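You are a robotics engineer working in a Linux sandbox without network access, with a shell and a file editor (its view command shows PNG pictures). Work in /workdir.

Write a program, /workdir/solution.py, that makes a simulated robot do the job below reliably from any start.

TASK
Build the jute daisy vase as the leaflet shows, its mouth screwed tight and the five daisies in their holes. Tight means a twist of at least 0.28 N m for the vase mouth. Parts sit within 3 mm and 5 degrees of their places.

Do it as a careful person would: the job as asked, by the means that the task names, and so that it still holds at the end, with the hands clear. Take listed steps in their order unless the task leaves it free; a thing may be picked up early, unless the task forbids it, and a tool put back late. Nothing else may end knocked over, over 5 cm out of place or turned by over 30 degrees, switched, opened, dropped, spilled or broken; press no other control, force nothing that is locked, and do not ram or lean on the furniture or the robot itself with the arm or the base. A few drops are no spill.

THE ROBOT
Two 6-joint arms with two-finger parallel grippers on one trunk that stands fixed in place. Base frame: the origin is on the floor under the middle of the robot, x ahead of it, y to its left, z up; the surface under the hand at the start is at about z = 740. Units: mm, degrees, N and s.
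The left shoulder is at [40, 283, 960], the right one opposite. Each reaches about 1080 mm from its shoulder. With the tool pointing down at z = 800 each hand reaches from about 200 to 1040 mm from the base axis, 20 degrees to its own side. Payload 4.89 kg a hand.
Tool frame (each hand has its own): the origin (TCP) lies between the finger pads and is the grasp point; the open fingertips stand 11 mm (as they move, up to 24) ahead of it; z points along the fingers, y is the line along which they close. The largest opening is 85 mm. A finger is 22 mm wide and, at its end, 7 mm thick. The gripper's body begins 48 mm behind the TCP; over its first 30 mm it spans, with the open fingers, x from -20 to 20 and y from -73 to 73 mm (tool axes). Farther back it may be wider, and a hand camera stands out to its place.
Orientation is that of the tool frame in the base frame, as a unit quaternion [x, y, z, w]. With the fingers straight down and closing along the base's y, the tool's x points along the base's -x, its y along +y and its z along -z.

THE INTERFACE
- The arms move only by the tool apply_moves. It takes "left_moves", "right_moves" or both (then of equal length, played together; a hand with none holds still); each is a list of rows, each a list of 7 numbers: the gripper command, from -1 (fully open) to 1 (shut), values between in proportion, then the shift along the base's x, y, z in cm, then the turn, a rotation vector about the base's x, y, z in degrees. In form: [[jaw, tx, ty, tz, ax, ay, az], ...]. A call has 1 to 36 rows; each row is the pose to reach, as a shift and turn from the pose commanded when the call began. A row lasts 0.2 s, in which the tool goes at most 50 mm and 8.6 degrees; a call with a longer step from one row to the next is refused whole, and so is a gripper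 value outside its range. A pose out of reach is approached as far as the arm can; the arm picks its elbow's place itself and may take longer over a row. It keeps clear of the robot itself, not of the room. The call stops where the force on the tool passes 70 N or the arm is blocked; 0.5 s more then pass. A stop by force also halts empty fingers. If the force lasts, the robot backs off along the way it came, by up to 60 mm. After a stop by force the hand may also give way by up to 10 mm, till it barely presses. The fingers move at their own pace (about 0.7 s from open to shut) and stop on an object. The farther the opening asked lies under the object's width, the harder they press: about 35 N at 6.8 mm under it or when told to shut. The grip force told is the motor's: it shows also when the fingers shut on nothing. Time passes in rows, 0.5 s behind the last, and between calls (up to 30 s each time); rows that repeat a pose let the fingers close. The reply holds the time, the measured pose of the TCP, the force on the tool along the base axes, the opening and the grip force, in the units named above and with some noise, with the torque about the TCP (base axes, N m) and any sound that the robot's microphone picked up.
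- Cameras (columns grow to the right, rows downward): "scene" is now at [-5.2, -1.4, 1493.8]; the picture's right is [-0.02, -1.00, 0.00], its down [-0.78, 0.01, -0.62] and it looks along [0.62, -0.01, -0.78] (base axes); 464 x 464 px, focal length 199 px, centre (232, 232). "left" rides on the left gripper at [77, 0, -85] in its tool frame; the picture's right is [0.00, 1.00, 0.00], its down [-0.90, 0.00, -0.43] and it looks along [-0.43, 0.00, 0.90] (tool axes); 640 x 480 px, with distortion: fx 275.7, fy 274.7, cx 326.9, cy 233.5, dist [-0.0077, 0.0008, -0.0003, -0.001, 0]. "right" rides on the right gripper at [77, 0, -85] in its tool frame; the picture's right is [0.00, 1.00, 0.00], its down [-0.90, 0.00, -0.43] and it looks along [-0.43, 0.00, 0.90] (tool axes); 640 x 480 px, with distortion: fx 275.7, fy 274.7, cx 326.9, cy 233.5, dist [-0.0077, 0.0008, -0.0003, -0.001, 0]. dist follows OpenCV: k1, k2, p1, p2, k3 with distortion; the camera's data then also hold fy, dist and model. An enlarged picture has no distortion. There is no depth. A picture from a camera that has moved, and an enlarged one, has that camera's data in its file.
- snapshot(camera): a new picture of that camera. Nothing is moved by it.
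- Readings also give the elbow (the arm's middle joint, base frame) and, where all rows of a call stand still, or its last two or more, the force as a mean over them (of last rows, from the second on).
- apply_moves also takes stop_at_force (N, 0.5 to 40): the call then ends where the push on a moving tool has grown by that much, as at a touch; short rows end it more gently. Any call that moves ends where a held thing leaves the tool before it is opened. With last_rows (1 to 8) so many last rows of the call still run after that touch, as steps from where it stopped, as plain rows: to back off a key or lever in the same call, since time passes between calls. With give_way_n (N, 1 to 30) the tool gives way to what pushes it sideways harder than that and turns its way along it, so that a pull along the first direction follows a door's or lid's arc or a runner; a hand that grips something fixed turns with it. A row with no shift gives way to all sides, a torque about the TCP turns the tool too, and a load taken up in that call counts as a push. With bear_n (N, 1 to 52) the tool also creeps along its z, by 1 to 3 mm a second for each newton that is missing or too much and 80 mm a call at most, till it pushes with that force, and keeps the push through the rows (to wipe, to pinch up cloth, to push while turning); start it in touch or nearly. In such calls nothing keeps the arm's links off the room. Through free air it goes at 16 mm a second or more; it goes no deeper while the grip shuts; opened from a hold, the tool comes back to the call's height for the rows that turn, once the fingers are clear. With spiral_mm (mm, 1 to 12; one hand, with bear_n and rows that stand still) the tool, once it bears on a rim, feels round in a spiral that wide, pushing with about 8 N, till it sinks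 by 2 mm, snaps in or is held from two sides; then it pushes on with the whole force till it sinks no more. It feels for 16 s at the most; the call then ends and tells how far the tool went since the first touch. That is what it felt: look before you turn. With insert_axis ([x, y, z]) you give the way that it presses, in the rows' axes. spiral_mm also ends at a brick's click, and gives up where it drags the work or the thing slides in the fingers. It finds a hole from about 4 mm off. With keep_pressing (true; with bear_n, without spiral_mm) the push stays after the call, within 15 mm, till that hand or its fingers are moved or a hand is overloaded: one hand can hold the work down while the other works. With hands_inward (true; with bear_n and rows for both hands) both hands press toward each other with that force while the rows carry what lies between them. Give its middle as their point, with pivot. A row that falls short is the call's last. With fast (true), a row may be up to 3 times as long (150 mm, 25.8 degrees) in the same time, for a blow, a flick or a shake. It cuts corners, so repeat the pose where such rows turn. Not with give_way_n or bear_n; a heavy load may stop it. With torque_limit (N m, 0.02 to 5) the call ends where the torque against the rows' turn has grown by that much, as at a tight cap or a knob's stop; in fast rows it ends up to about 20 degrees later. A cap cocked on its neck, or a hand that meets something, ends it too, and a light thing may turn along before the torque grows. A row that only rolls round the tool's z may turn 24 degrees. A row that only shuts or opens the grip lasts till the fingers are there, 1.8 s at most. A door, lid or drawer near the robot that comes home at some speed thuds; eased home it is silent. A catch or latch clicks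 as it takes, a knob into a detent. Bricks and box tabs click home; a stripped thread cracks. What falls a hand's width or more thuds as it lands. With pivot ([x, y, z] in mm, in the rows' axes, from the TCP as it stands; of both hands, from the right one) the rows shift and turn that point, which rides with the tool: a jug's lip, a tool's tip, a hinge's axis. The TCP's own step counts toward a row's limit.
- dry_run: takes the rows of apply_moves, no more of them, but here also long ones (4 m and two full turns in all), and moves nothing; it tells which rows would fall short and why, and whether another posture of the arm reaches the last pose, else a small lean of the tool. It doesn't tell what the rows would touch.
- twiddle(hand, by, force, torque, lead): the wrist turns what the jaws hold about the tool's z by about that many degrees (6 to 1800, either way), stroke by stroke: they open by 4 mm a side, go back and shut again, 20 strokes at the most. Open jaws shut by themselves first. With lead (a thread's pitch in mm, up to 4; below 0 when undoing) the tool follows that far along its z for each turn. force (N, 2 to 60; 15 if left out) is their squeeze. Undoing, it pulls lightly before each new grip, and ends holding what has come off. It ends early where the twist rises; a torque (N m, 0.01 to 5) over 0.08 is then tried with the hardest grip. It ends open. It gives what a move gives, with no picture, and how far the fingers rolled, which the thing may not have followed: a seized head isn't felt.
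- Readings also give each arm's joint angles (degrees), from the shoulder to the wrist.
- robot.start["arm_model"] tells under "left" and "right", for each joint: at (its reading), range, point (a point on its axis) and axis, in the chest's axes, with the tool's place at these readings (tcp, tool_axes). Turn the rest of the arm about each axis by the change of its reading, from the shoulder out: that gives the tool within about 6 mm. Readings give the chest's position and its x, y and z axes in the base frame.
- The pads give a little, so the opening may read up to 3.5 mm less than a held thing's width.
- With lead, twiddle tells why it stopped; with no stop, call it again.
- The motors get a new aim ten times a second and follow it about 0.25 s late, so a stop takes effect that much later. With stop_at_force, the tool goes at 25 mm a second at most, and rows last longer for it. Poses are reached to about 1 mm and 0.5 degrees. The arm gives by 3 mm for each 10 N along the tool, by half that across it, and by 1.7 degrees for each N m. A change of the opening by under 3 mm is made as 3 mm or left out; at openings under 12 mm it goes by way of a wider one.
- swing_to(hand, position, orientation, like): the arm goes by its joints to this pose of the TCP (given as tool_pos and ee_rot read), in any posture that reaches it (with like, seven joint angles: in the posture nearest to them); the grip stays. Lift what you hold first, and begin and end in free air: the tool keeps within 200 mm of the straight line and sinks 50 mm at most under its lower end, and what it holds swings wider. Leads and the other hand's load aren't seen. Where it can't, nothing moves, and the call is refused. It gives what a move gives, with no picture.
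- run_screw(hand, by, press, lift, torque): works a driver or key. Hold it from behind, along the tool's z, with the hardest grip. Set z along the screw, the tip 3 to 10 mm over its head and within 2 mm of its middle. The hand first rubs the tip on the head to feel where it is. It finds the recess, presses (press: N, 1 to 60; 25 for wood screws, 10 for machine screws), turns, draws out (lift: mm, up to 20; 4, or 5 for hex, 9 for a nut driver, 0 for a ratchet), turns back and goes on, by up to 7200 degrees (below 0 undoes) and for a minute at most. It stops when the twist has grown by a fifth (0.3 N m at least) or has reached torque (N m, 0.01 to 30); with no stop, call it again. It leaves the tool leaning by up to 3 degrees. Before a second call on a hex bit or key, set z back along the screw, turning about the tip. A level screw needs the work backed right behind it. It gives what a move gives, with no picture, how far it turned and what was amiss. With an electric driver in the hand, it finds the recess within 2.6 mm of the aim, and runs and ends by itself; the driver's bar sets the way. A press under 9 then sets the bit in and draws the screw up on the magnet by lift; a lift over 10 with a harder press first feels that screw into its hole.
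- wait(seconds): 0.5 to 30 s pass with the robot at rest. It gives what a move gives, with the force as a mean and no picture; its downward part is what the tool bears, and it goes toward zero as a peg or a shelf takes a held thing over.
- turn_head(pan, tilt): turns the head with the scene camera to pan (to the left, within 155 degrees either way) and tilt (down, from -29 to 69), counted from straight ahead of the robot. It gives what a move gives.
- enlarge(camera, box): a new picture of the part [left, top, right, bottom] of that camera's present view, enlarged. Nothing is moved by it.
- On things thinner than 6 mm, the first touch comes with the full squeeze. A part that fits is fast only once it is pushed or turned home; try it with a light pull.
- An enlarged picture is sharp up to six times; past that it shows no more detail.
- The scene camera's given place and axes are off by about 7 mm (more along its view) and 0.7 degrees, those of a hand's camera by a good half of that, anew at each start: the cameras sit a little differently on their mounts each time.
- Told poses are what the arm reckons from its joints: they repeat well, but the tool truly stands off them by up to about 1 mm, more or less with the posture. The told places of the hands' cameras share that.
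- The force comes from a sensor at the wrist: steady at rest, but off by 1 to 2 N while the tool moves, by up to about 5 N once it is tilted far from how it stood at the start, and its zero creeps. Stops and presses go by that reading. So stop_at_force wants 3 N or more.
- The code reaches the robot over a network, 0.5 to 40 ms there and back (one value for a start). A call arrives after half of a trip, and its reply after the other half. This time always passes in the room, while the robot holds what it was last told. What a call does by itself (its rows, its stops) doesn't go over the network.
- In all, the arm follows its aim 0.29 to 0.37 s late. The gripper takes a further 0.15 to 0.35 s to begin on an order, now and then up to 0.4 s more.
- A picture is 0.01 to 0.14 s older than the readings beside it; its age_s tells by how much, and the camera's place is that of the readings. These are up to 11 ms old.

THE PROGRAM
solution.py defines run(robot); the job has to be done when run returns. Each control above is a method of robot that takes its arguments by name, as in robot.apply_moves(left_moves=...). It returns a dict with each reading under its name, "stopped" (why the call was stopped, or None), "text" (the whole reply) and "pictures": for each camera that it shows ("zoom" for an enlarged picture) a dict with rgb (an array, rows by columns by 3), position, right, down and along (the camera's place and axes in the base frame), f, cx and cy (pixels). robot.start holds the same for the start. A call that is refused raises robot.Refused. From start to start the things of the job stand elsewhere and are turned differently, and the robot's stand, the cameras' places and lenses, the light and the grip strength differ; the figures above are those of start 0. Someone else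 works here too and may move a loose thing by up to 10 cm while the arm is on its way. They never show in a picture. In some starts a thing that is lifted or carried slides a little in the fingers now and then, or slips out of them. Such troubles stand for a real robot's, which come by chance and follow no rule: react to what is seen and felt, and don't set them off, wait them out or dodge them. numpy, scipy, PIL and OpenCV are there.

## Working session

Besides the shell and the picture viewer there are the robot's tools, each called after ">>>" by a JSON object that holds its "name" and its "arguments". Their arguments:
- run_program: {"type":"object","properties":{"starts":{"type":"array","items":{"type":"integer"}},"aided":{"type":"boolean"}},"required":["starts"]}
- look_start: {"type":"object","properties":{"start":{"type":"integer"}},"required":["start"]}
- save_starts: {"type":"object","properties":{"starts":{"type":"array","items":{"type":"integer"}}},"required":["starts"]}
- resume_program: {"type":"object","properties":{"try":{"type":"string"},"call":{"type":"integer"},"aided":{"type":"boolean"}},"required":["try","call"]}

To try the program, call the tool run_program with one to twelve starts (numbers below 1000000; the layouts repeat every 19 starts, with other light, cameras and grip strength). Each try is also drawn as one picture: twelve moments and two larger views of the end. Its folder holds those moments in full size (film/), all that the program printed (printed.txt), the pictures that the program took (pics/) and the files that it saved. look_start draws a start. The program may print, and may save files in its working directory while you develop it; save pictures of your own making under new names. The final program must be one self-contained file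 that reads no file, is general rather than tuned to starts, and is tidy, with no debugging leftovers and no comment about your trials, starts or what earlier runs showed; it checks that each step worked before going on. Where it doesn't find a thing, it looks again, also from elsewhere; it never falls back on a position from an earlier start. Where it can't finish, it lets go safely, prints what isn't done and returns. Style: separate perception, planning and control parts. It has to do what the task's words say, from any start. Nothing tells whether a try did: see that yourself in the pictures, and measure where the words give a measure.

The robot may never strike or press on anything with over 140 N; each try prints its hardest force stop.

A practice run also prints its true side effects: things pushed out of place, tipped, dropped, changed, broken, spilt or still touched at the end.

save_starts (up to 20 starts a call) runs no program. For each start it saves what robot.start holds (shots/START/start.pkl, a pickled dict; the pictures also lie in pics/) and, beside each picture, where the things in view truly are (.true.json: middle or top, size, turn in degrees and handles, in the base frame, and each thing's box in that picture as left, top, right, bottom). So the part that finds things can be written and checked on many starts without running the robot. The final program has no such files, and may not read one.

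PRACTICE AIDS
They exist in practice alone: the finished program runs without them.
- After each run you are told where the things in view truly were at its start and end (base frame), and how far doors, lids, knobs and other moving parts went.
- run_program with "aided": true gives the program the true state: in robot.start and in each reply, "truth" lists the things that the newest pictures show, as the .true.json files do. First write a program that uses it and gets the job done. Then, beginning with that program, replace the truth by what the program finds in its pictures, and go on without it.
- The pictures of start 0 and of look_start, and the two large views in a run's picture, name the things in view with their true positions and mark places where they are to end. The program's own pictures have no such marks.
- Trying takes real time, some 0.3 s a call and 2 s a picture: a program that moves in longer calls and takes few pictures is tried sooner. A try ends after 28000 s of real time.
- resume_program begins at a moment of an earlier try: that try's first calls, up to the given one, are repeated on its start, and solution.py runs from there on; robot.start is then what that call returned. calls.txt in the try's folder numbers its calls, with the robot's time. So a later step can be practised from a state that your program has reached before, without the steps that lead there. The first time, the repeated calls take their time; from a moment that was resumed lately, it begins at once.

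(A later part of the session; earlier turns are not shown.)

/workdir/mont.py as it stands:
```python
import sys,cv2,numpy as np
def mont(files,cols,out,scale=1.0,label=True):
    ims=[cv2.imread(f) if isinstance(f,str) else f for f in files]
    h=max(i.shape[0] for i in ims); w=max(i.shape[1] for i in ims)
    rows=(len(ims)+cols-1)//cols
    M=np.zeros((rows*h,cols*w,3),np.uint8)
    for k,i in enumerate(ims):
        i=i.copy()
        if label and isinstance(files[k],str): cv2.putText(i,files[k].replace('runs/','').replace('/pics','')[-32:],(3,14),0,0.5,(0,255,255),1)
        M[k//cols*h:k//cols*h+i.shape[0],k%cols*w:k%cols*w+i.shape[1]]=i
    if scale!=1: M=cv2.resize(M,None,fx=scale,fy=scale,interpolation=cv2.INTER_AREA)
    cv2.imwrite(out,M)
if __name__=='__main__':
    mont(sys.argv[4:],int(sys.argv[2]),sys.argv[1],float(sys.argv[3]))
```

```bash
cd /workdir && cat src/10_head.py src/20_geometry.py src/22_kit.py src/30_views.py src/32_edges.py
```

```text
"""Builds the jute daisy vase: five rings, the screwed mouth, the stem block and five daisies.

Parts of this file: kit and geometry, perception, planning, control, and the job itself.
Lengths are in mm and angles in degrees; poses are in the base frame unless said otherwise.
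"""
from copy import copy
from dataclasses import dataclass, field, replace
from itertools import combinations, product

import cv2
import numpy as np
from scipy import ndimage
from scipy.optimize import least_squares
from scipy.spatial.transform import Rotation

# ======================================================================================
# Geometry
# ======================================================================================

X, Y, Z = np.eye(3)


def unit(v):
    v = np.asarray(v, float)
    return v / np.linalg.norm(v, axis=-1, keepdims=True)


def norm(v):
    return np.linalg.norm(v, axis=-1)


def angle_between(a, b):
    return np.degrees(np.arccos(np.clip(np.sum(unit(a) * unit(b), -1), -1, 1)))


def signed_angle(a, b, axis):
    return np.degrees(np.arctan2(np.cross(a, b) @ axis, a @ b - (a @ axis) * (b @ axis)))


def heading(degrees):
    return np.array([np.cos(np.radians(degrees)), np.sin(np.radians(degrees)), 0.0])


def turn(axis, degrees):
    return cv2.Rodrigues(unit(axis) * np.radians(degrees))[0]


def turn_onto(a, b):
    """The least rotation that takes direction a to direction b."""
    axis = np.cross(a, b)
    return turn(axis, angle_between(a, b)) if norm(axis) > 1e-9 else np.eye(3)


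def rotation_vector(rot):
    return np.degrees(Rotation.from_matrix(rot).as_rotvec())


def frame(z, x=None):
    """Axes with the given z, and with x as near to the given one as can be."""
    z = unit(z)
    x = np.asarray(x, float) if x is not None else X if abs(z[0]) < 0.8 else Y
    x = unit(x - z * (x @ z))
    return np.column_stack([x, np.cross(z, x), z])


def at_height(point, z):
    return np.array([point[0], point[1], z])


class Pose:
    """A rigid placement. Calling it takes points from its own frame to the outer one."""

    def __init__(self, pos=(0, 0, 0), rot=np.eye(3)):
        self.pos, self.rot = np.array(pos, float), np.array(rot, float)

    def __call__(self, points):
        return np.asarray(points, float) @ self.rot.T + self.pos

    def __matmul__(self, other):
        return Pose(self(other.pos), self.rot @ other.rot)

    def local(self, points):
        return (np.asarray(points, float) - self.pos) @ self.rot

    def inverse(self):
        return Pose(-self.pos @ self.rot, self.rot.T)

    def shifted(self, by):
        return Pose(self.pos + by, self.rot)

    def turned(self, rot, about):
        return Pose(about + rot @ (self.pos - about), rot @ self.rot)

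    @property
    def axis(self):
        return self.rot[:, 2]


def small_pose(v):
    """A pose from three shifts and three turns."""
    return Pose(v[:3], cv2.Rodrigues(np.radians(np.asarray(v[3:6], float)))[0])


# ======================================================================================
# The kit and the robot's hand
# ======================================================================================

MAX_GAP = 85.0


def tip_ahead(gap):
    """How far the fingertips stand ahead of the TCP at this opening."""
    return np.sqrt(57.15 ** 2 - (gap / 2 - 4.9) ** 2) - 32.0


# ======================================================================================
# Perception: pictures and camera calibration
# ======================================================================================

MOUNT = Pose([76.5, 0, -84.3], frame([-np.sin(np.radians(25.55)), 0, np.cos(np.radians(25.55))], Y))
HAND_FOCAL, HAND_CENTRE, HAND_SIZE = 275.2, np.array([326.9, 233.5]), np.array([640, 480])


class View:
    """An undistorted picture with the place it was taken from."""

    def __init__(self, picture, hand=None, correction=Pose()):
        self.rgb = np.ascontiguousarray(picture["rgb"], np.float32)
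        self.told = Pose(picture["position"], frame(picture["along"], picture["right"]))
        self.f = float(picture["f"])
        self.centre = np.array([picture["cx"], picture["cy"]]) - 0.5
        self.hand = hand
        self.pose = self.told @ correction
        self.valid = np.ones(self.rgb.shape[:2], np.float32)

    @property
    def tool(self):
        return self.told @ MOUNT.inverse()

    def seen_from(self, pose):
        """The same picture, wholly usable, with the camera taken to be at the given pose."""
        other = copy(self)
        other.pose, other.valid = pose, np.ones_like(self.valid)
        return other

    def project(self, points):
        v = self.pose.local(points)
        return v[..., :2] / np.maximum(v[..., 2:], 1e-3) * self.f + self.centre

    def ray(self, pixels):
        v = (np.asarray(pixels, float) - self.centre) / self.f
        return unit(np.concatenate([v, np.ones_like(v[..., :1])], -1) @ self.pose.rot.T)

    def pixel_size(self, point):
        return self.pose.local(point)[..., 2] / self.f

    def hide(self, spheres):
        """Marks the pixels that the given spheres (x, y, z, radius) cover as showing nothing."""
        depth = self.pose.local(spheres[:, :3])[:, 2]
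        for sphere, z in zip(spheres[depth > 15], depth[depth > 15]):
            u, v = self.project(sphere[:3])
            cv2.circle(self.valid, (int(u), int(v)), int(sphere[3] * self.f / z), 0, -1)

    def read(self, image, pixels):
        """The values of an image of this view at the given pixels; zero outside."""
        flat = np.asarray(pixels, np.float32).reshape(-1, 2)
        padded = np.zeros((-(-len(flat) // 1024) * 1024, 2), np.float32)
        padded[:len(flat)] = flat
        values = cv2.remap(image, padded.reshape(-1, 1024, 2), None, cv2.INTER_LINEAR)
        return values.reshape(-1, *image.shape[2:])[:len(flat)].reshape(*pixels.shape[:-1], *image.shape[2:])

    def sample(self, image, points):
        return self.read(image, self.project(points))

    def sees(self, points):
        return self.sample(self.valid, points) > 0.99


def plane_grid(low, high, step, z):
    x, y = np.meshgrid(np.arange(low[0], high[0], step), np.arange(low[1], high[1], step), indexing="ij")
    return np.dstack([x, y, np.full_like(x, z, dtype=float)])


def nearest_point(origins, rays):
    """The point nearest to all the given lines."""
    across = np.eye(3) - rays[:, :, None] * rays[:, None, :]
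    return np.linalg.solve(across.sum(0) + 1e-9 * np.eye(3), np.einsum("nij,nj->i", across, origins))


def matched_pixels(views, grid):
    """Pixel pairs that show the same spot, found in copies of the views laid flat on the grid."""
    flats = []
    for view in views:
        grey = cv2.GaussianBlur(np.log(view.sample(view.rgb, grid) + 20), (0, 0), 1.0)
        seen = cv2.erode(view.sees(grid).astype(np.uint8), np.ones((27, 27)), borderValue=0)
        flats.append((grey, seen))
    half, reach, pairs = 10, 24, []
    for (i, (a, seen_a)), (j, (b, seen_b)) in combinations(enumerate(flats), 2):
        both = seen_a & seen_b
        both[:half + reach] = both[-half - reach:] = both[:, :half + reach] = both[:, -half - reach:] = 0
        corners = cv2.goodFeaturesToTrack(a.mean(2), 120, 0.002, 9, mask=both, blockSize=9)
        for col, row in np.zeros((0, 2), int) if corners is None else corners[:, 0].astype(int):
            wide = half + reach
            score = cv2.matchTemplate(b[row - wide:row + wide + 1, col - wide:col + wide + 1],
                                      a[row - half:row + half + 1, col - half:col + half + 1], cv2.TM_CCOEFF_NORMED)
            r, c = np.unravel_index(np.argmax(score), score.shape)
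            if score[r, c] < 0.9 or not (0 < r < 2 * reach and 0 < c < 2 * reach):
                continue
            patch = score[r - 1:r + 2, c - 1:c + 2].astype(float)
            slope = np.array([patch[2, 1] - patch[0, 1], patch[1, 2] - patch[1, 0]]) / 2
            mixed = (patch[2, 2] + patch[0, 0] - patch[0, 2] - patch[2, 0]) / 4
            bend = -np.array([[np.diff(patch[:, 1], 2)[0], mixed], [mixed, np.diff(patch[1], 2)[0]]])
            if np.linalg.eigvalsh(bend)[0] < 0.004:
                continue
            shift = np.array([r, c]) - reach + np.linalg.solve(bend, slope)
            there = grid[row, col] + np.append(shift, 0) * norm(grid[0, 1] - grid[0, 0])
            pairs.append((i, j, views[i].project(grid[row, col]), views[j].project(there)))
    return pairs


def calibrate(views, grid):
    """How each hand's camera sits off its told place, such that matched rays meet."""
    pairs = matched_pixels(views, grid)
    hands = sorted({view.hand for view in views})
    first, second, pixels_a, pixels_b = (np.array(column) for column in zip(*pairs))
    local = [np.array([views[k].ray(p) @ views[k].pose.rot for k, p in zip(index, pixels)])
             for index, pixels in ((first, pixels_a), (second, pixels_b))]

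    def misses(v):
        mounts, slack = v[:6 * len(hands)].reshape(-1, 6), v[6 * len(hands):].reshape(-1, 6)
        poses = [view.told @ small_pose(mounts[hands.index(view.hand)] + s) for view, s in zip(views, slack)]
        origins, rots = np.array([p.pos for p in poses]), np.array([p.rot for p in poses])
        across = unit(np.cross(np.einsum("nij,nj->ni", rots[first], local[0]),
                               np.einsum("nij,nj->ni", rots[second], local[1])))
        miss = np.sum((origins[first] - origins[second]) * across, 1) / 0.3
        return np.concatenate([miss / (1 + miss ** 2 / 2) ** 0.45, (mounts / [4, 4, 4, 0.5, 0.5, 0.5]).ravel(),
                               (slack / [0.3, 0.3, 0.3, 0.05, 0.05, 0.05]).ravel()])

    fit = least_squares(misses, np.zeros(6 * (len(hands) + len(views))), max_nfev=60)
    calibrate.info = fit, len(pairs)
    return {hand: small_pose(fit.x[6 * k:6 * k + 6]) for k, hand in enumerate(hands)}


# ======================================================================================
# Perception: fitting outlines to the edges in pictures
# ======================================================================================

DARKER, BRIGHTER, EITHER = -1, 1, 0


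def edge(points, along, outward, beyond):
    """Rows of point, direction of the edge, direction across it, and how it looks on that side."""
    points = np.asarray(points, float)
    return np.column_stack([points, np.broadcast_to(along, points.shape), np.broadcast_to(outward, points.shape),
                            np.full(len(points), beyond)])


def line_edge(start, end, outward, beyond, count=10):
    return edge(np.linspace(start, end, count), unit(np.subtract(end, start)), outward, beyond)


def circle_edge(centre, axes, radius, beyond, count=48):
    t = np.linspace(0, 2 * np.pi, count, endpoint=False)[:, None]
    outward = np.cos(t) * axes[:, 0] + np.sin(t) * axes[:, 1]
    return edge(centre + radius * outward, np.cross(axes[:, 2], outward), outward, beyond)


def plain(view):
    return view.rgb


def find_edges(view, image, edges, reach):
    """For each outline point: the pixel of the best edge within reach, the normal there and its strength."""
    points, beyond = edges[:, :3], edges[:, 9:]
    pixels = view.project(points)
    normals = unit(view.project(points + 0.1 * edges[:, 3:6]) - pixels + 1e-12)[:, ::-1] * [1, -1]
    normals *= np.sign(np.sum(normals * (view.project(points + 0.1 * edges[:, 6:9]) - pixels), 1))[:, None]
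    span = float(np.clip(reach / np.median(view.pixel_size(points)), 2, 60))
    steps = np.arange(-np.ceil(span) - 4, np.ceil(span) + 4.1, 0.5)
    lines = pixels[:, None] + normals[:, None] * steps[:, None]
    tangents = normals[:, None, ::-1] * [1, -1]
    profile = sum(view.read(image, lines + side * tangents) for side in (-1.3, 0, 1.3)) / 3
    profile = profile.reshape(*lines.shape[:2], -1)
    slope = 2 * ndimage.gaussian_filter1d(profile, 2.2, axis=1, order=1)
    response = np.where(beyond == EITHER, np.sqrt(np.mean(slope ** 2, 2)), beyond * slope.mean(2))
    level = ndimage.uniform_filter1d(profile.mean(2), 13, axis=1) + 25
    peak = (response[:, 1:-1] >= response[:, :-2]) & (response[:, 1:-1] > response[:, 2:])
    merit = np.sqrt(np.maximum(response / level, 0))[:, 1:-1] * peak * np.exp(-(steps[1:-1] / span) ** 2)
    merit[:, np.abs(steps[1:-1]) > span] = 0
    rows, best = np.arange(len(points)), merit.argmax(1) + 1
    before, at, after = (response[rows, best + k] for k in (-1, 0, 1))
    offset = steps[best] + np.clip(0.25 * (after - before) / np.maximum(2 * at - before - after, 1e-6), -0.5, 0.5)
    found = pixels + normals * offset[:, None]
    visible = np.min([view.read(view.valid, pixels + k * normals) for k in (-3, 3)], 0) > 0.99
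    strength = np.where(merit.max(1) > 0, at / level[rows, best], 0)
    return found, normals, np.where(visible, strength, np.nan)


def fit_outline(views, outline, start, spread, reaches, image=plain, weak=0.02):
    """Adjusts the numbers of outline(numbers, view) till it lies on edges in all views.

    Returns the numbers and the share of the visible outline that found an edge close by.
    """
    start, spread = np.array(start, float), np.array(spread, float)
    numbers, images, support = start.copy(), [image(view) for view in views], 0.0
    for reach in reaches:
        targets = [find_edges(v, i, outline(numbers, v), reach) for v, i in zip(views, images)]
        strength = np.concatenate([t[2] for t in targets])
        visible = np.isfinite(strength)
        trust = np.clip(np.nan_to_num(strength) / weak - 0.5, 0, 1)
        sizes = np.concatenate([v.pixel_size(outline(numbers, v)[:, :3]) for v in views])
        scale = np.maximum(0.25 * reach, 0.7 * sizes)

        def misses(n):
            return np.concatenate([np.sum((v.project(outline(n, v)[:, :3]) - found) * normals, 1)
                                   for v, (found, normals, _) in zip(views, targets)]) * sizes / scale

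        miss = misses(numbers)
        slopes = np.column_stack([(misses(numbers + d) - miss) / 1e-3 for d in np.diag(spread) * 1e-3])
        step, drift = np.zeros(len(start)), (numbers - start) / spread
        for _ in range(5):
            weight = trust / (1 + (miss + slopes @ step) ** 2) ** 1.5
            step = -np.linalg.solve(slopes.T @ (slopes * weight[:, None]) + np.eye(len(start)),
                                    slopes.T @ (miss * weight) + drift)
        numbers = numbers + step * spread
        close = np.abs(miss + slopes @ step) * scale < np.maximum(0.35, 0.9 * sizes)
        support = np.sum(trust * close) / max(visible.sum(), 0.35 * len(visible))
    return numbers, support


def refine_by_fingers(views, correction):
    """Improves a camera's place with the outline of the open finger pads in its own pictures."""
    camera = MOUNT @ correction
    half, ahead = MAX_GAP / 2 + 0.1, tip_ahead(MAX_GAP)
    pads = np.vstack([part for s in (1, -1) for part in (
        line_edge([-11, s * half, -18], [-11, s * half, ahead - 6], -X, BRIGHTER),
        line_edge([-6, s * half, ahead], [5, s * half, ahead], Z, BRIGHTER),
        line_edge([9.7, s * (half + 0.7), ahead - 1.5], [9.7, s * (half + 5), ahead - 1.5], Z, BRIGHTER))])
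    bare = [view.seen_from(camera) for view in views]
    shift, support = fit_outline(bare, lambda n, _: pads - np.pad(n, (0, 7)), np.zeros(3), [0.3, 0.3, 3],
                                 (4, 2, 1, 0.6))
    refine_by_fingers.info = shift, support
    return MOUNT.inverse() @ camera.shifted(shift) if support > 0.4 else correction
```

```bash
cd /workdir && cat exp/base.py exp/e2.py dev.py t_cal2.py tools.py lst.py
```

```text
import numpy as np, cv2, pickle
from scipy.spatial.transform import Rotation as Rot
X,Y,Z=np.eye(3)
def unit(v):
    v=np.asarray(v,float); return v/np.linalg.norm(v)
def frame(z,x):
    z=unit(z); x=unit(np.asarray(x,float)-z*np.dot(x,z)); return np.column_stack([x,np.cross(z,x),z])
def turn(axis,deg): return Rot.from_rotvec(unit(axis)*np.radians(deg)).as_matrix()
DOWN=frame(-Z,-X)
MOUNT_P=np.array([76.5,0,-84.3]); _a=np.radians(25.6)
MOUNT_R=np.column_stack([[0,1,0],[-np.cos(_a),0,-np.sin(_a)],[-np.sin(_a),0,np.cos(_a)]])
def jaw_for(gap): return float(np.clip(1-2*gap/85,-1,1))
def tip(gap): return 11+np.sqrt(57.15**2-(gap/2-4.9)**2)-43.04
class Arm:
    def __init__(s,robot,name):
        s.robot=robot; s.name=name; s.side=1 if name=='left' else -1; s.jaw=-1.0; s.take(robot.start)
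    def take(s,r):
        n=s.name; s.r=r
        s.pos=np.array(r[n+'_tool_pos']); s.rot=Rot.from_quat(r[n+'_ee_rot']).as_matrix()
        s.force=np.array(r[n+'_ft_force']); s.torque=np.array(r[n+'_ft_torque']); s.gap=r[n+'_finger_gap']; s.grip=r[n+'_grasp_force']
        return r
    def wrist_axis(s,p,z):
        d=p-242*z-np.array([60,420*s.side,960]); phi=np.arctan2(d[1],d[0])+np.arcsin(s.side*133.9/np.hypot(d[0],d[1]))
        return unit(np.cross(z,[-np.sin(phi),np.cos(phi),0]))
    def roll(s,p,R):
        e=s.wrist_axis(p,R[:,2]); return np.degrees(np.arctan2(np.dot(np.cross(e,-R[:,0]),R[:,2]),np.dot(e,-R[:,0])))
    def path(s,p0,R0,p1,R1,step=40,dstep=7):
        r0,r1=s.roll(p0,R0),s.roll(p1,R1)
        def at(t):
            p=p0+(p1-p0)*t; z=unit(R0[:,2]*(1-t)+R1[:,2]*t)
            return p,frame(z,-turn(z,r0+(r1-r0)*t)@s.wrist_axis(p,z))
        P=[at(t) for t in np.linspace(0,1,13)]
        ang=max(np.degrees(Rot.from_matrix(a[1].T@b[1]).magnitude()) for a,b in zip(P,P[1:]))*12
        n=int(max(np.linalg.norm(p1-p0)/step,ang/dstep))+1
        return [at(t) for t in np.arange(1,n+1)/n]
    def play(s,poses,**kw):
        r=None
        for i in range(0,len(poses),36):
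            rows=[[s.jaw,*((p-s.pos)/10),*np.degrees(Rot.from_matrix(R@s.rot.T).as_rotvec())] for p,R in poses[i:i+36]]
            r=s.take(s.robot.apply_moves(**{s.name+'_moves':[[float(v) for v in row] for row in rows]},**kw))
            if r['stopped']: print('  stopped:',r['stopped']); break
        return r
    def go(s,p,R=None,gap=None,step=40,dstep=7,rest=1,**kw):
        if gap is not None: s.jaw=jaw_for(gap)
        R=s.rot if R is None else R; p=np.array(p,float)
        P=s.path(s.pos,s.rot,p,R,step,dstep)
        return s.play(P+[P[-1]]*rest,**kw)
    def set_gap(s,gap,rows=5):
        s.jaw=jaw_for(gap); return s.play([(s.pos,s.rot)]*rows)
    def aim(s,cam,target,up):
        Rc=frame(np.array(target,float)-cam,np.cross(up,np.array(target,float)-cam)*-1)
        R=Rc@MOUNT_R.T
        return np.array(cam)-R@MOUNT_P,R
    def zoom(s,target,k):
        Rc=s.rot@MOUNT_R; v=Rc.T@(np.array(target,float)-s.pos-s.rot@MOUNT_P)
        u=np.array([326.9+275.7*v[0]/v[2],233.5+274.7*v[1]/v[2]]); h=np.array([320,240])/k
        u=np.clip(u,h,np.array([640,480])-h)
        return s.robot.enlarge(camera=s.name,box=[int(round(t)) for t in (*(u-h),*(u+h))])
    def snap(s): return s.robot.snapshot(camera=s.name)
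    def show(s,tag): print(tag,'t',s.r['clock'],'pos',s.pos,'F',s.force,'T',s.torque,'gap',s.gap,'grip',s.grip,extra(s.r))
def extra(r):
    return ' | '.join(l for l in r['text'].split('\n') if not l.startswith(('left_','right_','chest','head','clock','left joints','right joints')))
def truth(robot,name,r=None):
    r=r or robot.snapshot(camera='scene')
    return [t for t in r['truth'] if t['name'].startswith(name)]
def survey_pose(cam,target,yaw):
    d=unit(np.array(target,float)-cam); R0=turn(Z,yaw)@DOWN
    v=R0@unit([-np.sin(np.radians(7)),0,np.cos(np.radians(7))])
    ax=np.cross(v,d); R=turn(ax,np.degrees(np.arcsin(np.linalg.norm(ax))))@R0
    return cam-R@MOUNT_P,R
def board(p):
    gx,gy=np.meshgrid(np.arange(350,1100,3.),np.arange(-700,700,3.),indexing='ij')
    v=(np.dstack([gx,gy,gx*0+749])-p['position'])@np.column_stack([p['right'],p['down'],p['along']])
    m=(v[...,:2]/v[...,2:]*p['f']+[p['cx'],p['cy']]).astype(np.float32)
    im=cv2.remap(np.ascontiguousarray(p['rgb']),m[...,0],m[...,1],cv2.INTER_LINEAR).astype(float)
    k=(im[...,2]>im[...,0]*1.2).astype(np.float32)
    s=cv2.blur(cv2.blur(k,(220,73)),(9,9)); i=np.unravel_index(np.argmax(s),s.shape)
    return np.array([gx[i],gy[i],750])
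def run(robot):
    arms=L,Rr=Arm(robot,'left'),Arm(robot,'right')
    for a in arms: a.go([450,a.side*520,1050],DOWN,rest=0,step=48)
    r=robot.enlarge(camera='scene',box=[92,92,372,372])
    T={}
    for t in r['truth']: T[t['name']+str(t['centre'])]=t
    B=board(r['pictures']['zoom']); print(B)
    p=r['pictures']['zoom']; v=np.array([B[0]+250,B[1]+40,870])-p['position']
    u=np.array([v@p['right'],v@p['down']])/(v@p['along'])*robot.start['pictures']['scene']['f']+232
    robot.enlarge(camera='scene',box=[int(u[0]-60),int(u[1]-60),int(u[0]+60),int(u[1]+60)])
    for a in arms:
        s=a.side
        for cam,aim,yaw in (((10,400),(0,300),-90),((-130,310),(-25,290),0),((-130,70),(-25,100),0),((10,90),(0,170),90)):
            p,R=survey_pose(B+[cam[0],s*cam[1],320],B+[aim[0],s*aim[1],0],-s*yaw*-1)
            a.go(p,R,rest=1,step=48,dstep=8.3); r=robot.enlarge(camera=a.name,box=[70,0,582,384])
            if np.linalg.norm(a.pos-p)>2: print('short',a.name,yaw,np.round(a.pos-p,1),a.r[a.name+'_joint angles'])
            for t in r['truth']: T[t['name']+str(t['centre'])]=t
        if s>0: a.go([450,a.side*520,1050],a.rot,rest=0,step=48)
    pickle.dump(list(T.values()),open('truth.pkl','wb'))
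import glob,pickle,json,sys,time,os
for _f in sorted(glob.glob('/workdir/src/*.py')): exec(compile(open(_f).read(),_f,'exec'))
from tools import load, rect
from mont import mont
STARTS=[0,1,2,3,4,5,6,7,8,12,14,15]
def fingers_hide(v):
    g=np.array([[x,s*y,z,9] for s in (1,-1) for x in (-8,8) for y,z in ((47,8),(47,-5),(49,-20),(52,-30),(62,-35),(70,-40),(40,-35),(35,-45),(25,-55))],float)
    g[:,:3]=v.tool(g[:,:3]); v.hide(g)
def survey(s,cal=True):
    d=f'/workdir/runs/011_start{s}'; F=sorted(glob.glob(d+'/pics/*zoom.png'))
    T=pickle.load(open(d+'/truth.pkl','rb'))
    corr=pickle.load(open(d+'/corr.pkl','rb')) if cal else {'left':np.zeros(6),'right':np.zeros(6)}
    V=[View(load(f),'left' if i<4 else 'right',small_pose(corr['left' if i<4 else 'right'])) for i,f in enumerate(F[2:])]
    for v in V: fingers_hide(v)
    B=np.array([t for t in T if t['name'] in('vase foot','project board')][0]['centre']); B[2]=749
    return V,T,B,View(load(F[0]))
def bgr(a): return np.clip(a,0,255).astype(np.uint8)[...,::-1].copy()
from dev import *
np.set_printoptions(precision=2,suppress=True,linewidth=150)
def board(n,v):
    P=Pose(n[:3],turn(Z,n[3])); c=P([[-110,-330,0],[110,-330,0],[110,330,0],[-110,330,0]])
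    E=[]
    for k in range(4):
        o=unit((c[k]+c[(k+1)%4])/2-P.pos); e=line_edge(c[k],c[(k+1)%4],o,EITHER,60 if k%2 else 20)
        if (v.pose.pos-[n[0],n[1],0]*np.ones(3)*0-c0[k])@o>0: e[:,9]=2
        E.append(e)
    E=np.vstack(E); return E[E[:,9]!=2]
R=[]
for s in STARTS:
    V,T,B,_=survey(s); out=[]; c=pickle.load(open(f'runs/011_start{s}/corr.pkl','rb'))
    c0=B+np.array([[-110,-330,0],[110,-330,0],[110,330,0],[-110,330,0]])
    cc={}
    for h in ('left','right'):
        vs=[v for v in V if v.hand==h]; cor=refine_by_fingers(vs,small_pose(c[h])); cc[h]=np.r_[cor.pos,rotation_vector(cor.rot)]
        for v in vs: v.pose=v.told@cor
        out+=[refine_by_fingers.info[0],round(refine_by_fingers.info[1],2)]; R.append(refine_by_fingers.info[0])
    n,sup=fit_outline(V,board,[*B,0],[5,5,5,1],(5,3,2,1.5))
    pickle.dump(cc,open(f'runs/011_start{s}/corr2.pkl','wb'))
    print(s,*out,'board',n-[*B,0],round(sup,2))
print(np.mean(R,0),np.std(R,0))
import json,cv2,numpy as np,glob
def load(path):
    d=json.load(open(path.replace('.png','.json')))
    for k in ('position','right','down','along'): d[k]=np.array(d[k],float)
    d['rgb']=cv2.imread(path)[:,:,::-1].copy()
    return d
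def proj(d,P):
    v=(np.asarray(P,float)-d['position'])@np.column_stack([d['right'],d['down'],d['along']])
    x=v[...,0]/v[...,2]; y=v[...,1]/v[...,2]
    if 'dist' in d:
        k1,k2,p1,p2,_=d['dist']; r=x*x+y*y; s=1+k1*r+k2*r*r
        x,y=x*s+2*p1*x*y+p2*(r+2*x*x),y*s+p1*(r+2*y*y)+2*p2*x*y
    return np.stack([d['cx']+d['f']*x,d['cy']+d.get('fy',d['f'])*y],-1)
def rect(d,o,u,v,ur,vr,s,grid=10):
    a=np.arange(ur[0],ur[1],1/s); b=np.arange(vr[0],vr[1],1/s)
    P=np.array(o,float)+a[None,:,None]*np.array(u,float)+b[:,None,None]*np.array(v,float)
    m=proj(d,P).astype(np.float32)
    im=cv2.remap(d['rgb'][:,:,::-1].copy(),m[...,0],m[...,1],cv2.INTER_CUBIC)
    if grid:
        ov=im.copy()
        for t in range(int(np.ceil(ur[0]/grid))*grid,int(ur[1])+1,grid):
            x=int(round((t-ur[0])*s)); cv2.line(ov,(x,0),(x,im.shape[0]),(0,255,255),1); cv2.putText(im,str(t),(x+1,10),0,0.33,(255,255,255),1); cv2.putText(ov,str(t),(x+1,10),0,0.33,(255,255,255),1)
        for t in range(int(np.ceil(vr[0]/grid))*grid,int(vr[1])+1,grid):
            y=int(round((t-vr[0])*s)); cv2.line(ov,(0,y),(im.shape[1],y),(0,255,255),1); cv2.putText(im,str(t),(1,y-1),0,0.33,(255,255,255),1); cv2.putText(ov,str(t),(1,y-1),0,0.33,(255,255,255),1)
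        im=cv2.addWeighted(im,0.7,ov,0.3,0)
    return im
import json,pickle,sys
for s in range(19):
    th={}
    for c in ('scene','left','right'):
        for t in json.load(open(f'shots/{s}/pics/000_{c}.true.json'))['things']:
            th[(t['name'],tuple(t['centre']))]=t
    d=pickle.load(open(f'shots/{s}/start.pkl','rb'))
    print('=== start',s,d['left_tool_pos'],d['right_tool_pos'],d['chest position'],d['head pan, tilt'])
    for k,t in th.items():
        if 'size' in t: print('  ',t['name'][:22].ljust(22),[int(v) for v in t['centre']],[int(v) for v in t['size']],t['yaw'],t['tilt'])
        else: print('  ',t['name'],t['centre'])
```

```bash
cd /workdir && ls runs runs/011_start0 runs/011_start0/pics runs/005_start0/pics | head -120; cat exp/e3.py exp/e4.py; python3 mont.py m1.png 3 0.8 runs/011_start2/pics/*zoom.png; python3 lst.py | head -60
```

```text
runs:
002_start1
003_start0
004_start0
005_start0
006_start0
007_start2
008_start0
009_start0
010_start0
010_start2
010_start3
010_start5
011_start0
011_start1
011_start12
011_start14
011_start15
011_start2
011_start3
011_start4
011_start5
011_start6
011_start7
011_start8

runs/005_start0/pics:
000_left.json
000_left.png
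000_right.json
000_right.png
000_scene.json
000_scene.png
006_zoom.json
006_zoom.png
010_zoom.json
010_zoom.png
015_zoom.json
015_zoom.png
020_zoom.json
020_zoom.png
025_zoom.json
025_zoom.png
029_zoom.json
029_zoom.png
034_zoom.json
034_zoom.png
039_zoom.json
039_zoom.png
046_zoom.json
046_zoom.png
051_zoom.json
051_zoom.png
056_zoom.json
056_zoom.png
061_zoom.json
061_zoom.png
065_zoom.json
065_zoom.png
070_zoom.json
070_zoom.png
075_left.json
075_left.png
078_left.json
078_left.png
080_left.json
080_left.png
082_left.json
082_left.png

runs/011_start0:
calls.txt
corr.pkl
corr2.pkl
film
film.png
pics
printed.txt
solution.py
truth.pkl

runs/011_start0/pics:
000_left.json
000_left.png
000_right.json
000_right.png
000_scene.json
000_scene.png
003_zoom.json
003_zoom.png
004_zoom.json
004_zoom.png
007_zoom.json
007_zoom.png
009_zoom.json
009_zoom.png
012_zoom.json
012_zoom.png
014_zoom.json
014_zoom.png
018_zoom.json
018_zoom.png
021_zoom.json
021_zoom.png
023_zoom.json
023_zoom.png
026_zoom.json
026_zoom.png
def tell(robot,names):
    r=robot.snapshot(camera='scene')
    for t in r['truth']:
        if any(t['name'].startswith(n) for n in names): print('   truth',t['name'],t['centre'],t['yaw'],t['tilt'],{k:v for k,v in t.items() if k not in('name','centre','yaw','tilt','size','box','foot_top_z')})
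def run(robot):
    L,Rr=Arm(robot,'left'),Arm(robot,'right')
    Rr.go([450,-560,1080],DOWN)
    T={t['name'].split()[0]:t for t in robot.start['truth']}
    B=np.array([675,55,0.])
    for i,n in enumerate(('green','cream','red','beige','purple')):
        c=np.array(T[n]['centre']); d=T[n]['size'][0]
        L.go([c[0],c[1],930],DOWN,gap=d+16,rest=0); L.go([c[0],c[1],753+tip(d)],step=25)
        L.set_gap(d-8); L.show('grip '+n); g=L.gap
        L.go([c[0],c[1],930],rest=0); L.go(B+[0,0,930],rest=0);  L.go(B+[0,0,875+tip(d)+4+5])
        L.go(B+[0,0,max(833,763+19*i+tip(d)+4-3)],stop_at_force=5,step=5); L.show('down')
        L.set_gap(d+12); L.show('open'); L.go(B+[0,0,930],rest=0)
    tell(robot,['green','cream','red','beige','purple','vase'])
    c=np.array([579,-42,764.]); d=60
    L.go([c[0],c[1],930],DOWN,gap=d+16,rest=0); L.go([c[0],c[1],764+tip(d)],step=25)
    L.set_gap(d-8); L.show('grip mouth')
    L.go([c[0],c[1],940],rest=0); L.go(B+[0,0,940],rest=0);  L.go(B+[0,0,875+tip(d)+15+5])
    L.go(B+[0,0,875+tip(d)+15-20],stop_at_force=5,step=2); L.show('down'); tell(robot,['vase m'])
    for k in range(6):
        L.jaw=jaw_for(52)
        L.go(L.pos,turn(-Z,60 if k<2 else -60 if k==2 else 60)@L.rot,bear_n=5,torque_limit=0.4); L.show('turn'); tell(robot,['vase m'])
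        if k==2: break
def tell(robot,names):
    r=robot.snapshot(camera='scene')
    for t in r['truth']:
        if any(t['name'].startswith(n) for n in names): print('   truth',t['name'],t['centre'],t['yaw'],t['tilt'])
def run(robot):
    L,Rr=Arm(robot,'left'),Arm(robot,'right')
    B=np.array([675,55,0.])
    L.take(robot.twiddle(hand='left',by=1500,force=20,torque=0.4,lead=3)); L.show('tw'); tell(robot,['vase m','vase f'])
    L.go(L.pos+[0,0,70],gap=80); L.go(B+[-40,0,990],DOWN); L.zoom(B+[0,0,890],2); L.go([450,450,1050],DOWN)
    c=np.array([570,-192,762.]); d=50; R=turn(Z,16)@DOWN
    Rr.go([c[0],c[1],930],R,gap=d+16,rest=0); Rr.go([c[0],c[1],764+tip(d)],step=25)
    Rr.set_gap(d-8); Rr.show('grip block'); Rr.set_gap(d-8); Rr.show('grip block')
    Rr.go([c[0],c[1],950],rest=0); Rr.go(B+[-55,0,950],DOWN); Rr.zoom(Rr.pos+[25,0,-30],2);  Rr.go(B+[0,0,890+tip(d)+15+5])
    Rr.go(B+[0,0,890+tip(d)+15-20],stop_at_force=5,step=2); Rr.show('down'); tell(robot,['five'])
    Rr.go(Rr.pos,bear_n=8,spiral_mm=3,rest=3); Rr.show('spiral'); tell(robot,['five'])
    Rr.set_gap(66); Rr.go(Rr.pos+[0,0,60]); tell(robot,['five','vase']); Rr.zoom(B+[0,0,900],2)
=== start 0 [517.2, 216.8, 1081.6] [696.1, -394.7, 1016.9] [0.0, -0.2, 960.0] [-1.0, 51.4]
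   green wound ring       [570, 66, 758] [47, 47, 19] -9.0 0
   cream wound ring       [702, 185, 758] [55, 55, 19] 89.0 0
   red wound ring         [595, 287, 758] [59, 59, 19] -134.0 0
   beige wound ring       [769, 263, 758] [52, 52, 19] -133.0 0
   purple wound ring      [750, 343, 758] [43, 43, 19] -89.0 0
   five-hole stem block   [570, -192, 762] [50, 50, 26] -164.0 0
   short twine daisy      [743, -329, 749] [29, 29, 57] 133.0 75
   short twine daisy      [771, 28, 764] [29, 29, 57] -154.0 90
   middling twine daisy   [764, -63, 788] [29, 29, 79] -104.0 180
   middling twine daisy   [697, -205, 758] [29, 29, 79] 3.0 80
   tall twine daisy       [729, -146, 803] [42, 42, 103] -90.0 2
   vase mouth             [579, -42, 764] [60, 60, 30] 10.0 0
   vase foot              [675, 55, 812] [84, 84, 126] -90.0 0
   project board          [675, 55, 756] [660, 220, 33] -90.0 0
   light switch rocker [1085.0, -470.0, 1193.0]
=== start 1 [526.8, 324.7, 1068.4] [697.8, -295.6, 1022.2] [0.2, 0.0, 960.0] [1.4, 44.8]
   green wound ring       [641, 265, 758] [47, 47, 19] 101.0 0
   cream wound ring       [813, 134, 758] [55, 55, 19] -165.0 0
   red wound ring         [783, 366, 758] [59, 59, 19] -129.0 0
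   beige wound ring       [765, 255, 758] [52, 52, 19] -90.0 0
   purple wound ring      [742, 448, 749] [43, 43, 19] -175.0 0
   five-hole stem block   [667, -188, 762] [50, 50, 26] -23.0 0
   short twine daisy      [636, 28, 764] [29, 29, 57] -21.0 90
   short twine daisy      [743, -91, 764] [29, 29, 57] 175.0 90
   middling twine daisy   [843, 201, 753] [29, 29, 79] 161.0 87
   middling twine daisy   [791, -330, 749] [29, 29, 79] 178.0 80
   tall twine daisy       [868, -72, 757] [42, 42, 103] -132.0 84
   vase mouth             [675, -60, 764] [60, 60, 30] -90.0 0
   vase foot              [725, 55, 812] [84, 84, 126] -90.0 0
   project board          [725, 55, 756] [660, 220, 33] -90.0 0
=== start 2 [564.7, 207.0, 1060.3] [614.3, -268.4, 1019.7] [-0.1, -0.1, 960.1] [1.5, 34.5]
   green wound ring       [674, 236, 758] [47, 47, 19] -16.0 0
   cream wound ring       [875, 95, 758] [55, 55, 19] 83.0 0
   red wound ring         [747, 358, 758] [59, 59, 19] -23.0 0
   beige wound ring       [775, 245, 758] [52, 52, 19] -170.0 0
   purple wound ring      [725, 165, 758] [43, 43, 19] -90.0 0
   five-hole stem block   [675, 88, 762] [50, 50, 26] 49.0 0
   short twine daisy      [732, -45, 764] [29, 29, 57] 26.0 90
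   short twine daisy      [860, 172, 764] [29, 29, 57] 151.0 90
   middling twine daisy   [770, -122, 758] [29, 29, 79] -169.0 80
   middling twine daisy   [863, -312, 753] [29, 29, 79] 166.0 74
   tall twine daisy       [921, -127, 752] [42, 42, 103] -36.0 79
   vase mouth             [794, -285, 761] [60, 60, 30] -2.0 21
   vase foot              [775, 55, 812] [84, 84, 126] -90.0 0
   project board          [775, 55, 756] [660, 220, 33] -90.0 0
=== start 3 [576.5, 167.8, 1112.2] [587.6, -422.2, 1049.3] [-0.2, -0.1, 959.8] [-11.5, 56.6]
   green wound ring       [524, 130, 758] [47, 47, 19] 74.0 0
   cream wound ring       [608, -154, 758] [55, 55, 19] 27.0 0
   red wound ring         [633, 239, 758] [59, 59, 19] -136.0 0
   beige wound ring       [665, 155, 758] [52, 52, 19] -90.0 0
   purple wound ring      [718, 228, 758] [43, 43, 19] 87.0 0
   five-hole stem block   [616, -281, 762] [50, 50, 26] -68.0 0
   short twine daisy      [543, -238, 764] [29, 29, 57] 95.0 90
   short twine daisy      [768, -18, 749] [29, 29, 57] -85.0 75
   middling twine daisy   [767, -90, 779] [29, 29, 79] -102.0 180
   middling twine daisy   [709, -398, 749] [29, 29, 79] 72.0 80
   tall twine daisy       [729, -94, 761] [42, 42, 103] -171.0 79
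   vase mouth             [619, -433, 755] [60, 60, 30] -71.0 0
   vase foot              [625, -45, 812] [84, 84, 126] -90.0 0Traceback (most recent call last):
  File "/workdir/lst.py", line 10, in <module>
    if 'size' in t: print('  ',t['name'][:22].ljust(22),[int(v) for v in t['centre']],[int(v) for v in t['size']],t['yaw'],t['tilt'])
                    ~~~~~^^^^^^^^^^^^^^^^^^^^^^^^^^^^^^^^^^^^^^^^^^^^^^^^^^^^^^^^^^^^^^^^^^^^^^^^^^^^^^^^^^^^^^^^^^^^^^^^^^^^^^^^^^^^
BrokenPipeError: [Errno 32] Broken pipe
```

View /workdir/m1.png

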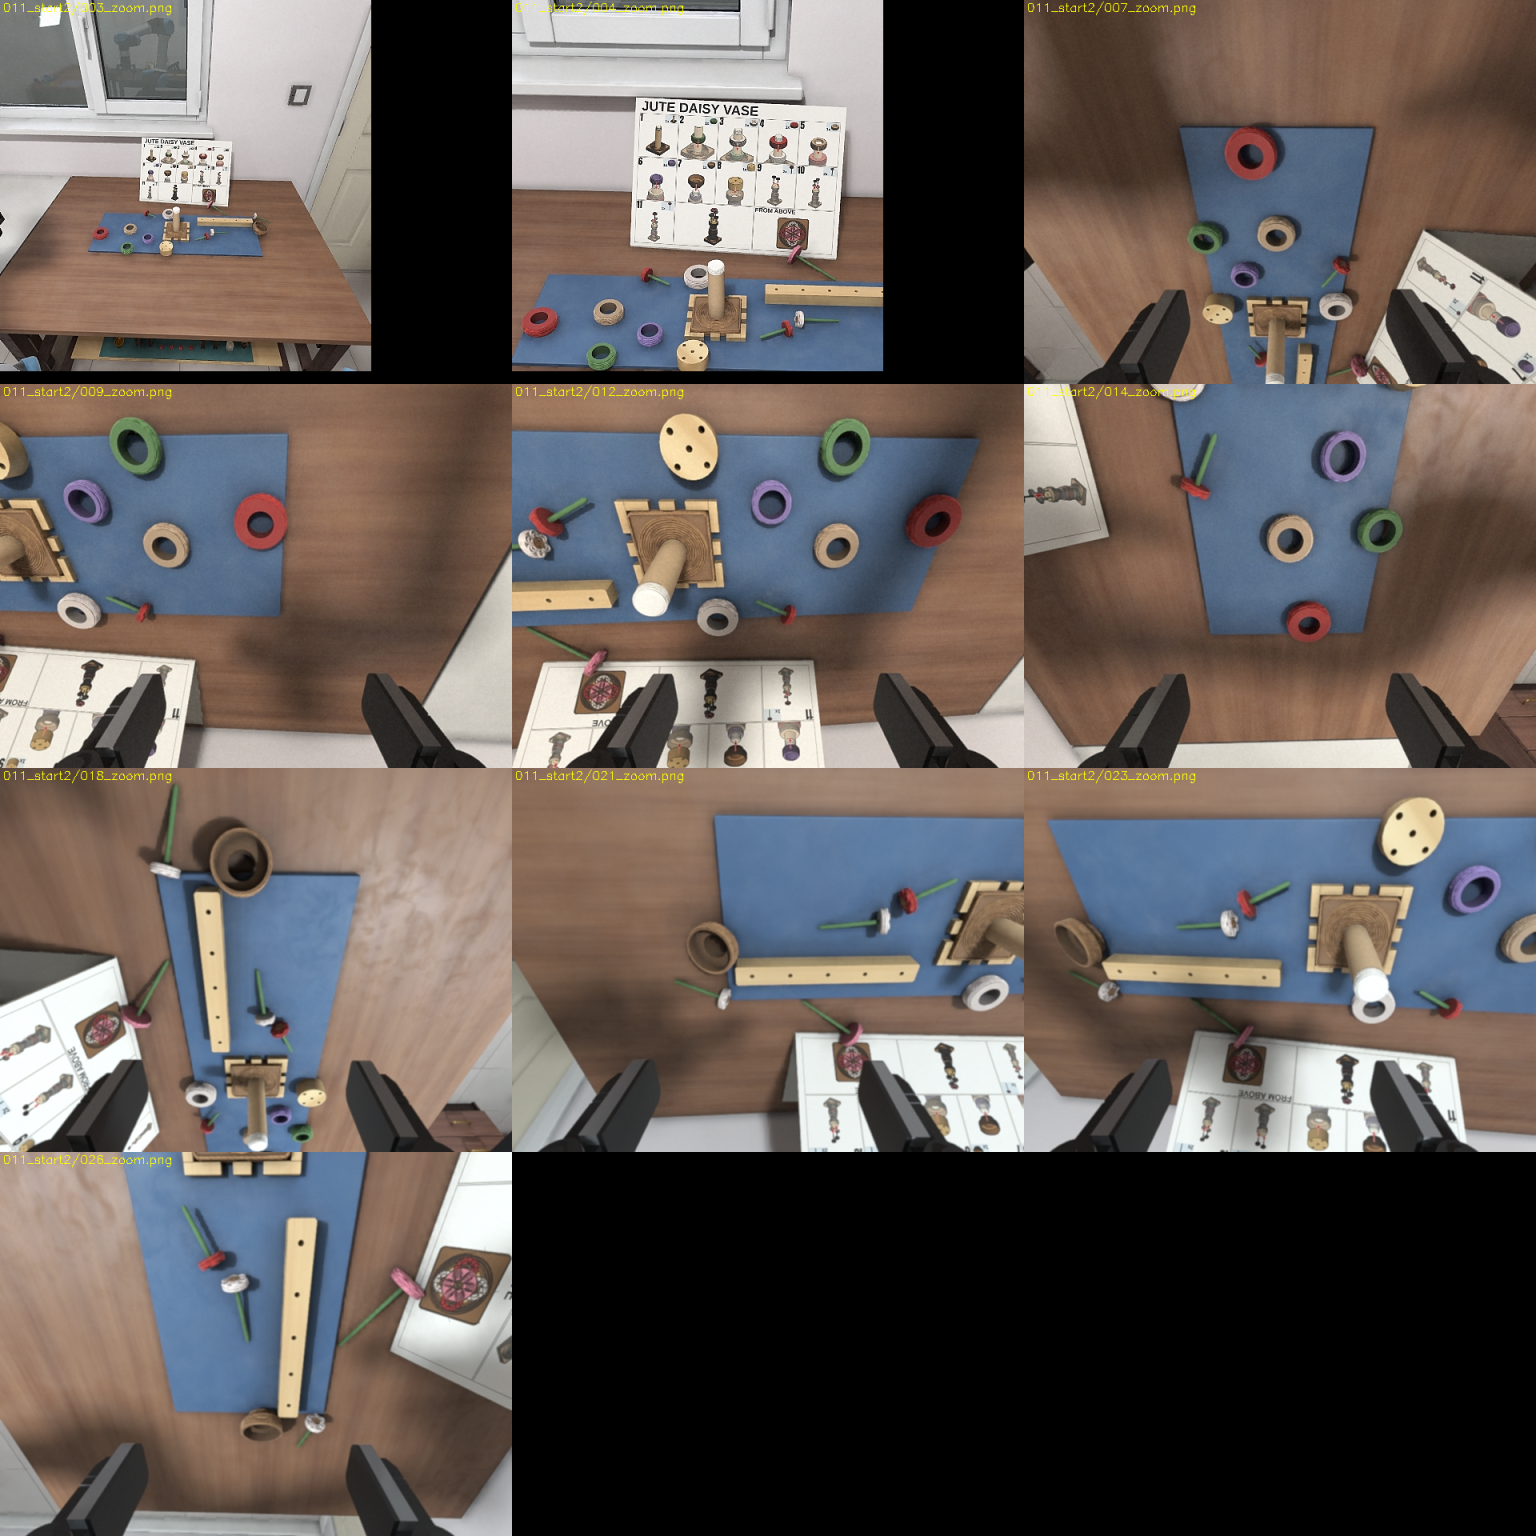

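```bash
cd /workdir && cat exp/e1.py | head -40; python3 mont.py m1.png 4 0.62 runs/005_start0/pics/*zoom.png
```

```text
def run(robot):
    L,Rr=Arm(robot,'left'),Arm(robot,'right')
    # side views of parts
    Rr.go([600,-400,1050])
    for tgt,cam in (([675,55,812],[500,55,850]),([595,287,758],[470,287,810]),([579,-42,764],[460,-42,815])):
        p,R=L.aim(np.array(cam,float),tgt,Z); print(p,L.roll(p,R))
        break
    for tgt,k in (([570,66,768],3),([595,287,768],3),([675,55,875],2),([579,-42,779],3)):
        for off in ([0,0,150],[-110,0,110]):
            p=np.array(tgt,float)+off+[76.5,0,-84.3]+[0,0,40]
            if off[0]: p+=[0,0,10]
            L.go([L.pos[0],L.pos[1],980],DOWN); L.go([p[0],p[1],980],DOWN); L.go(p,DOWN); L.zoom(tgt,k)
    L.go([L.pos[0],L.pos[1],1000],DOWN); L.go([450,300,1000],DOWN)
    for tgt,k in (([570,-192,775],3),([697,-205,758],2),([729,-146,830],1.5)):
        for off in ([0,0,190],[-110,0,170]):
            p=np.array(tgt,float)+off+[76.5,0,-84.3]
            Rr.go([Rr.pos[0],Rr.pos[1],980],DOWN); Rr.go([p[0],p[1],980],DOWN); Rr.go(p,DOWN); Rr.zoom(tgt,k)
    Rr.go([Rr.pos[0],Rr.pos[1],980],DOWN); Rr.go([450,-100,950],DOWN)
    # view right gripper from the left camera
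    R=frame(-Y*np.cos(np.radians(0))-Z*0.3,-Z)
    L.go([450,180,1000],frame([0,-1,-0.45],-Z)); L.snap(); L.show('L')
    Rr.go(Rr.pos,turn(Z,90)@DOWN); L.snap(); Rr.show('R')
    Rr.set_gap(35); L.snap(); Rr.show('R')
    Rr.set_gap(0); L.snap(); Rr.show('R')
    for g in (85,60,45,30,5):
        Rr.go([450,-100,790],DOWN,gap=g,rest=4); Rr.go([450,-100,745],stop_at_force=4,step=3); Rr.show('touch %d'%g); Rr.go([450,-100,790])
```

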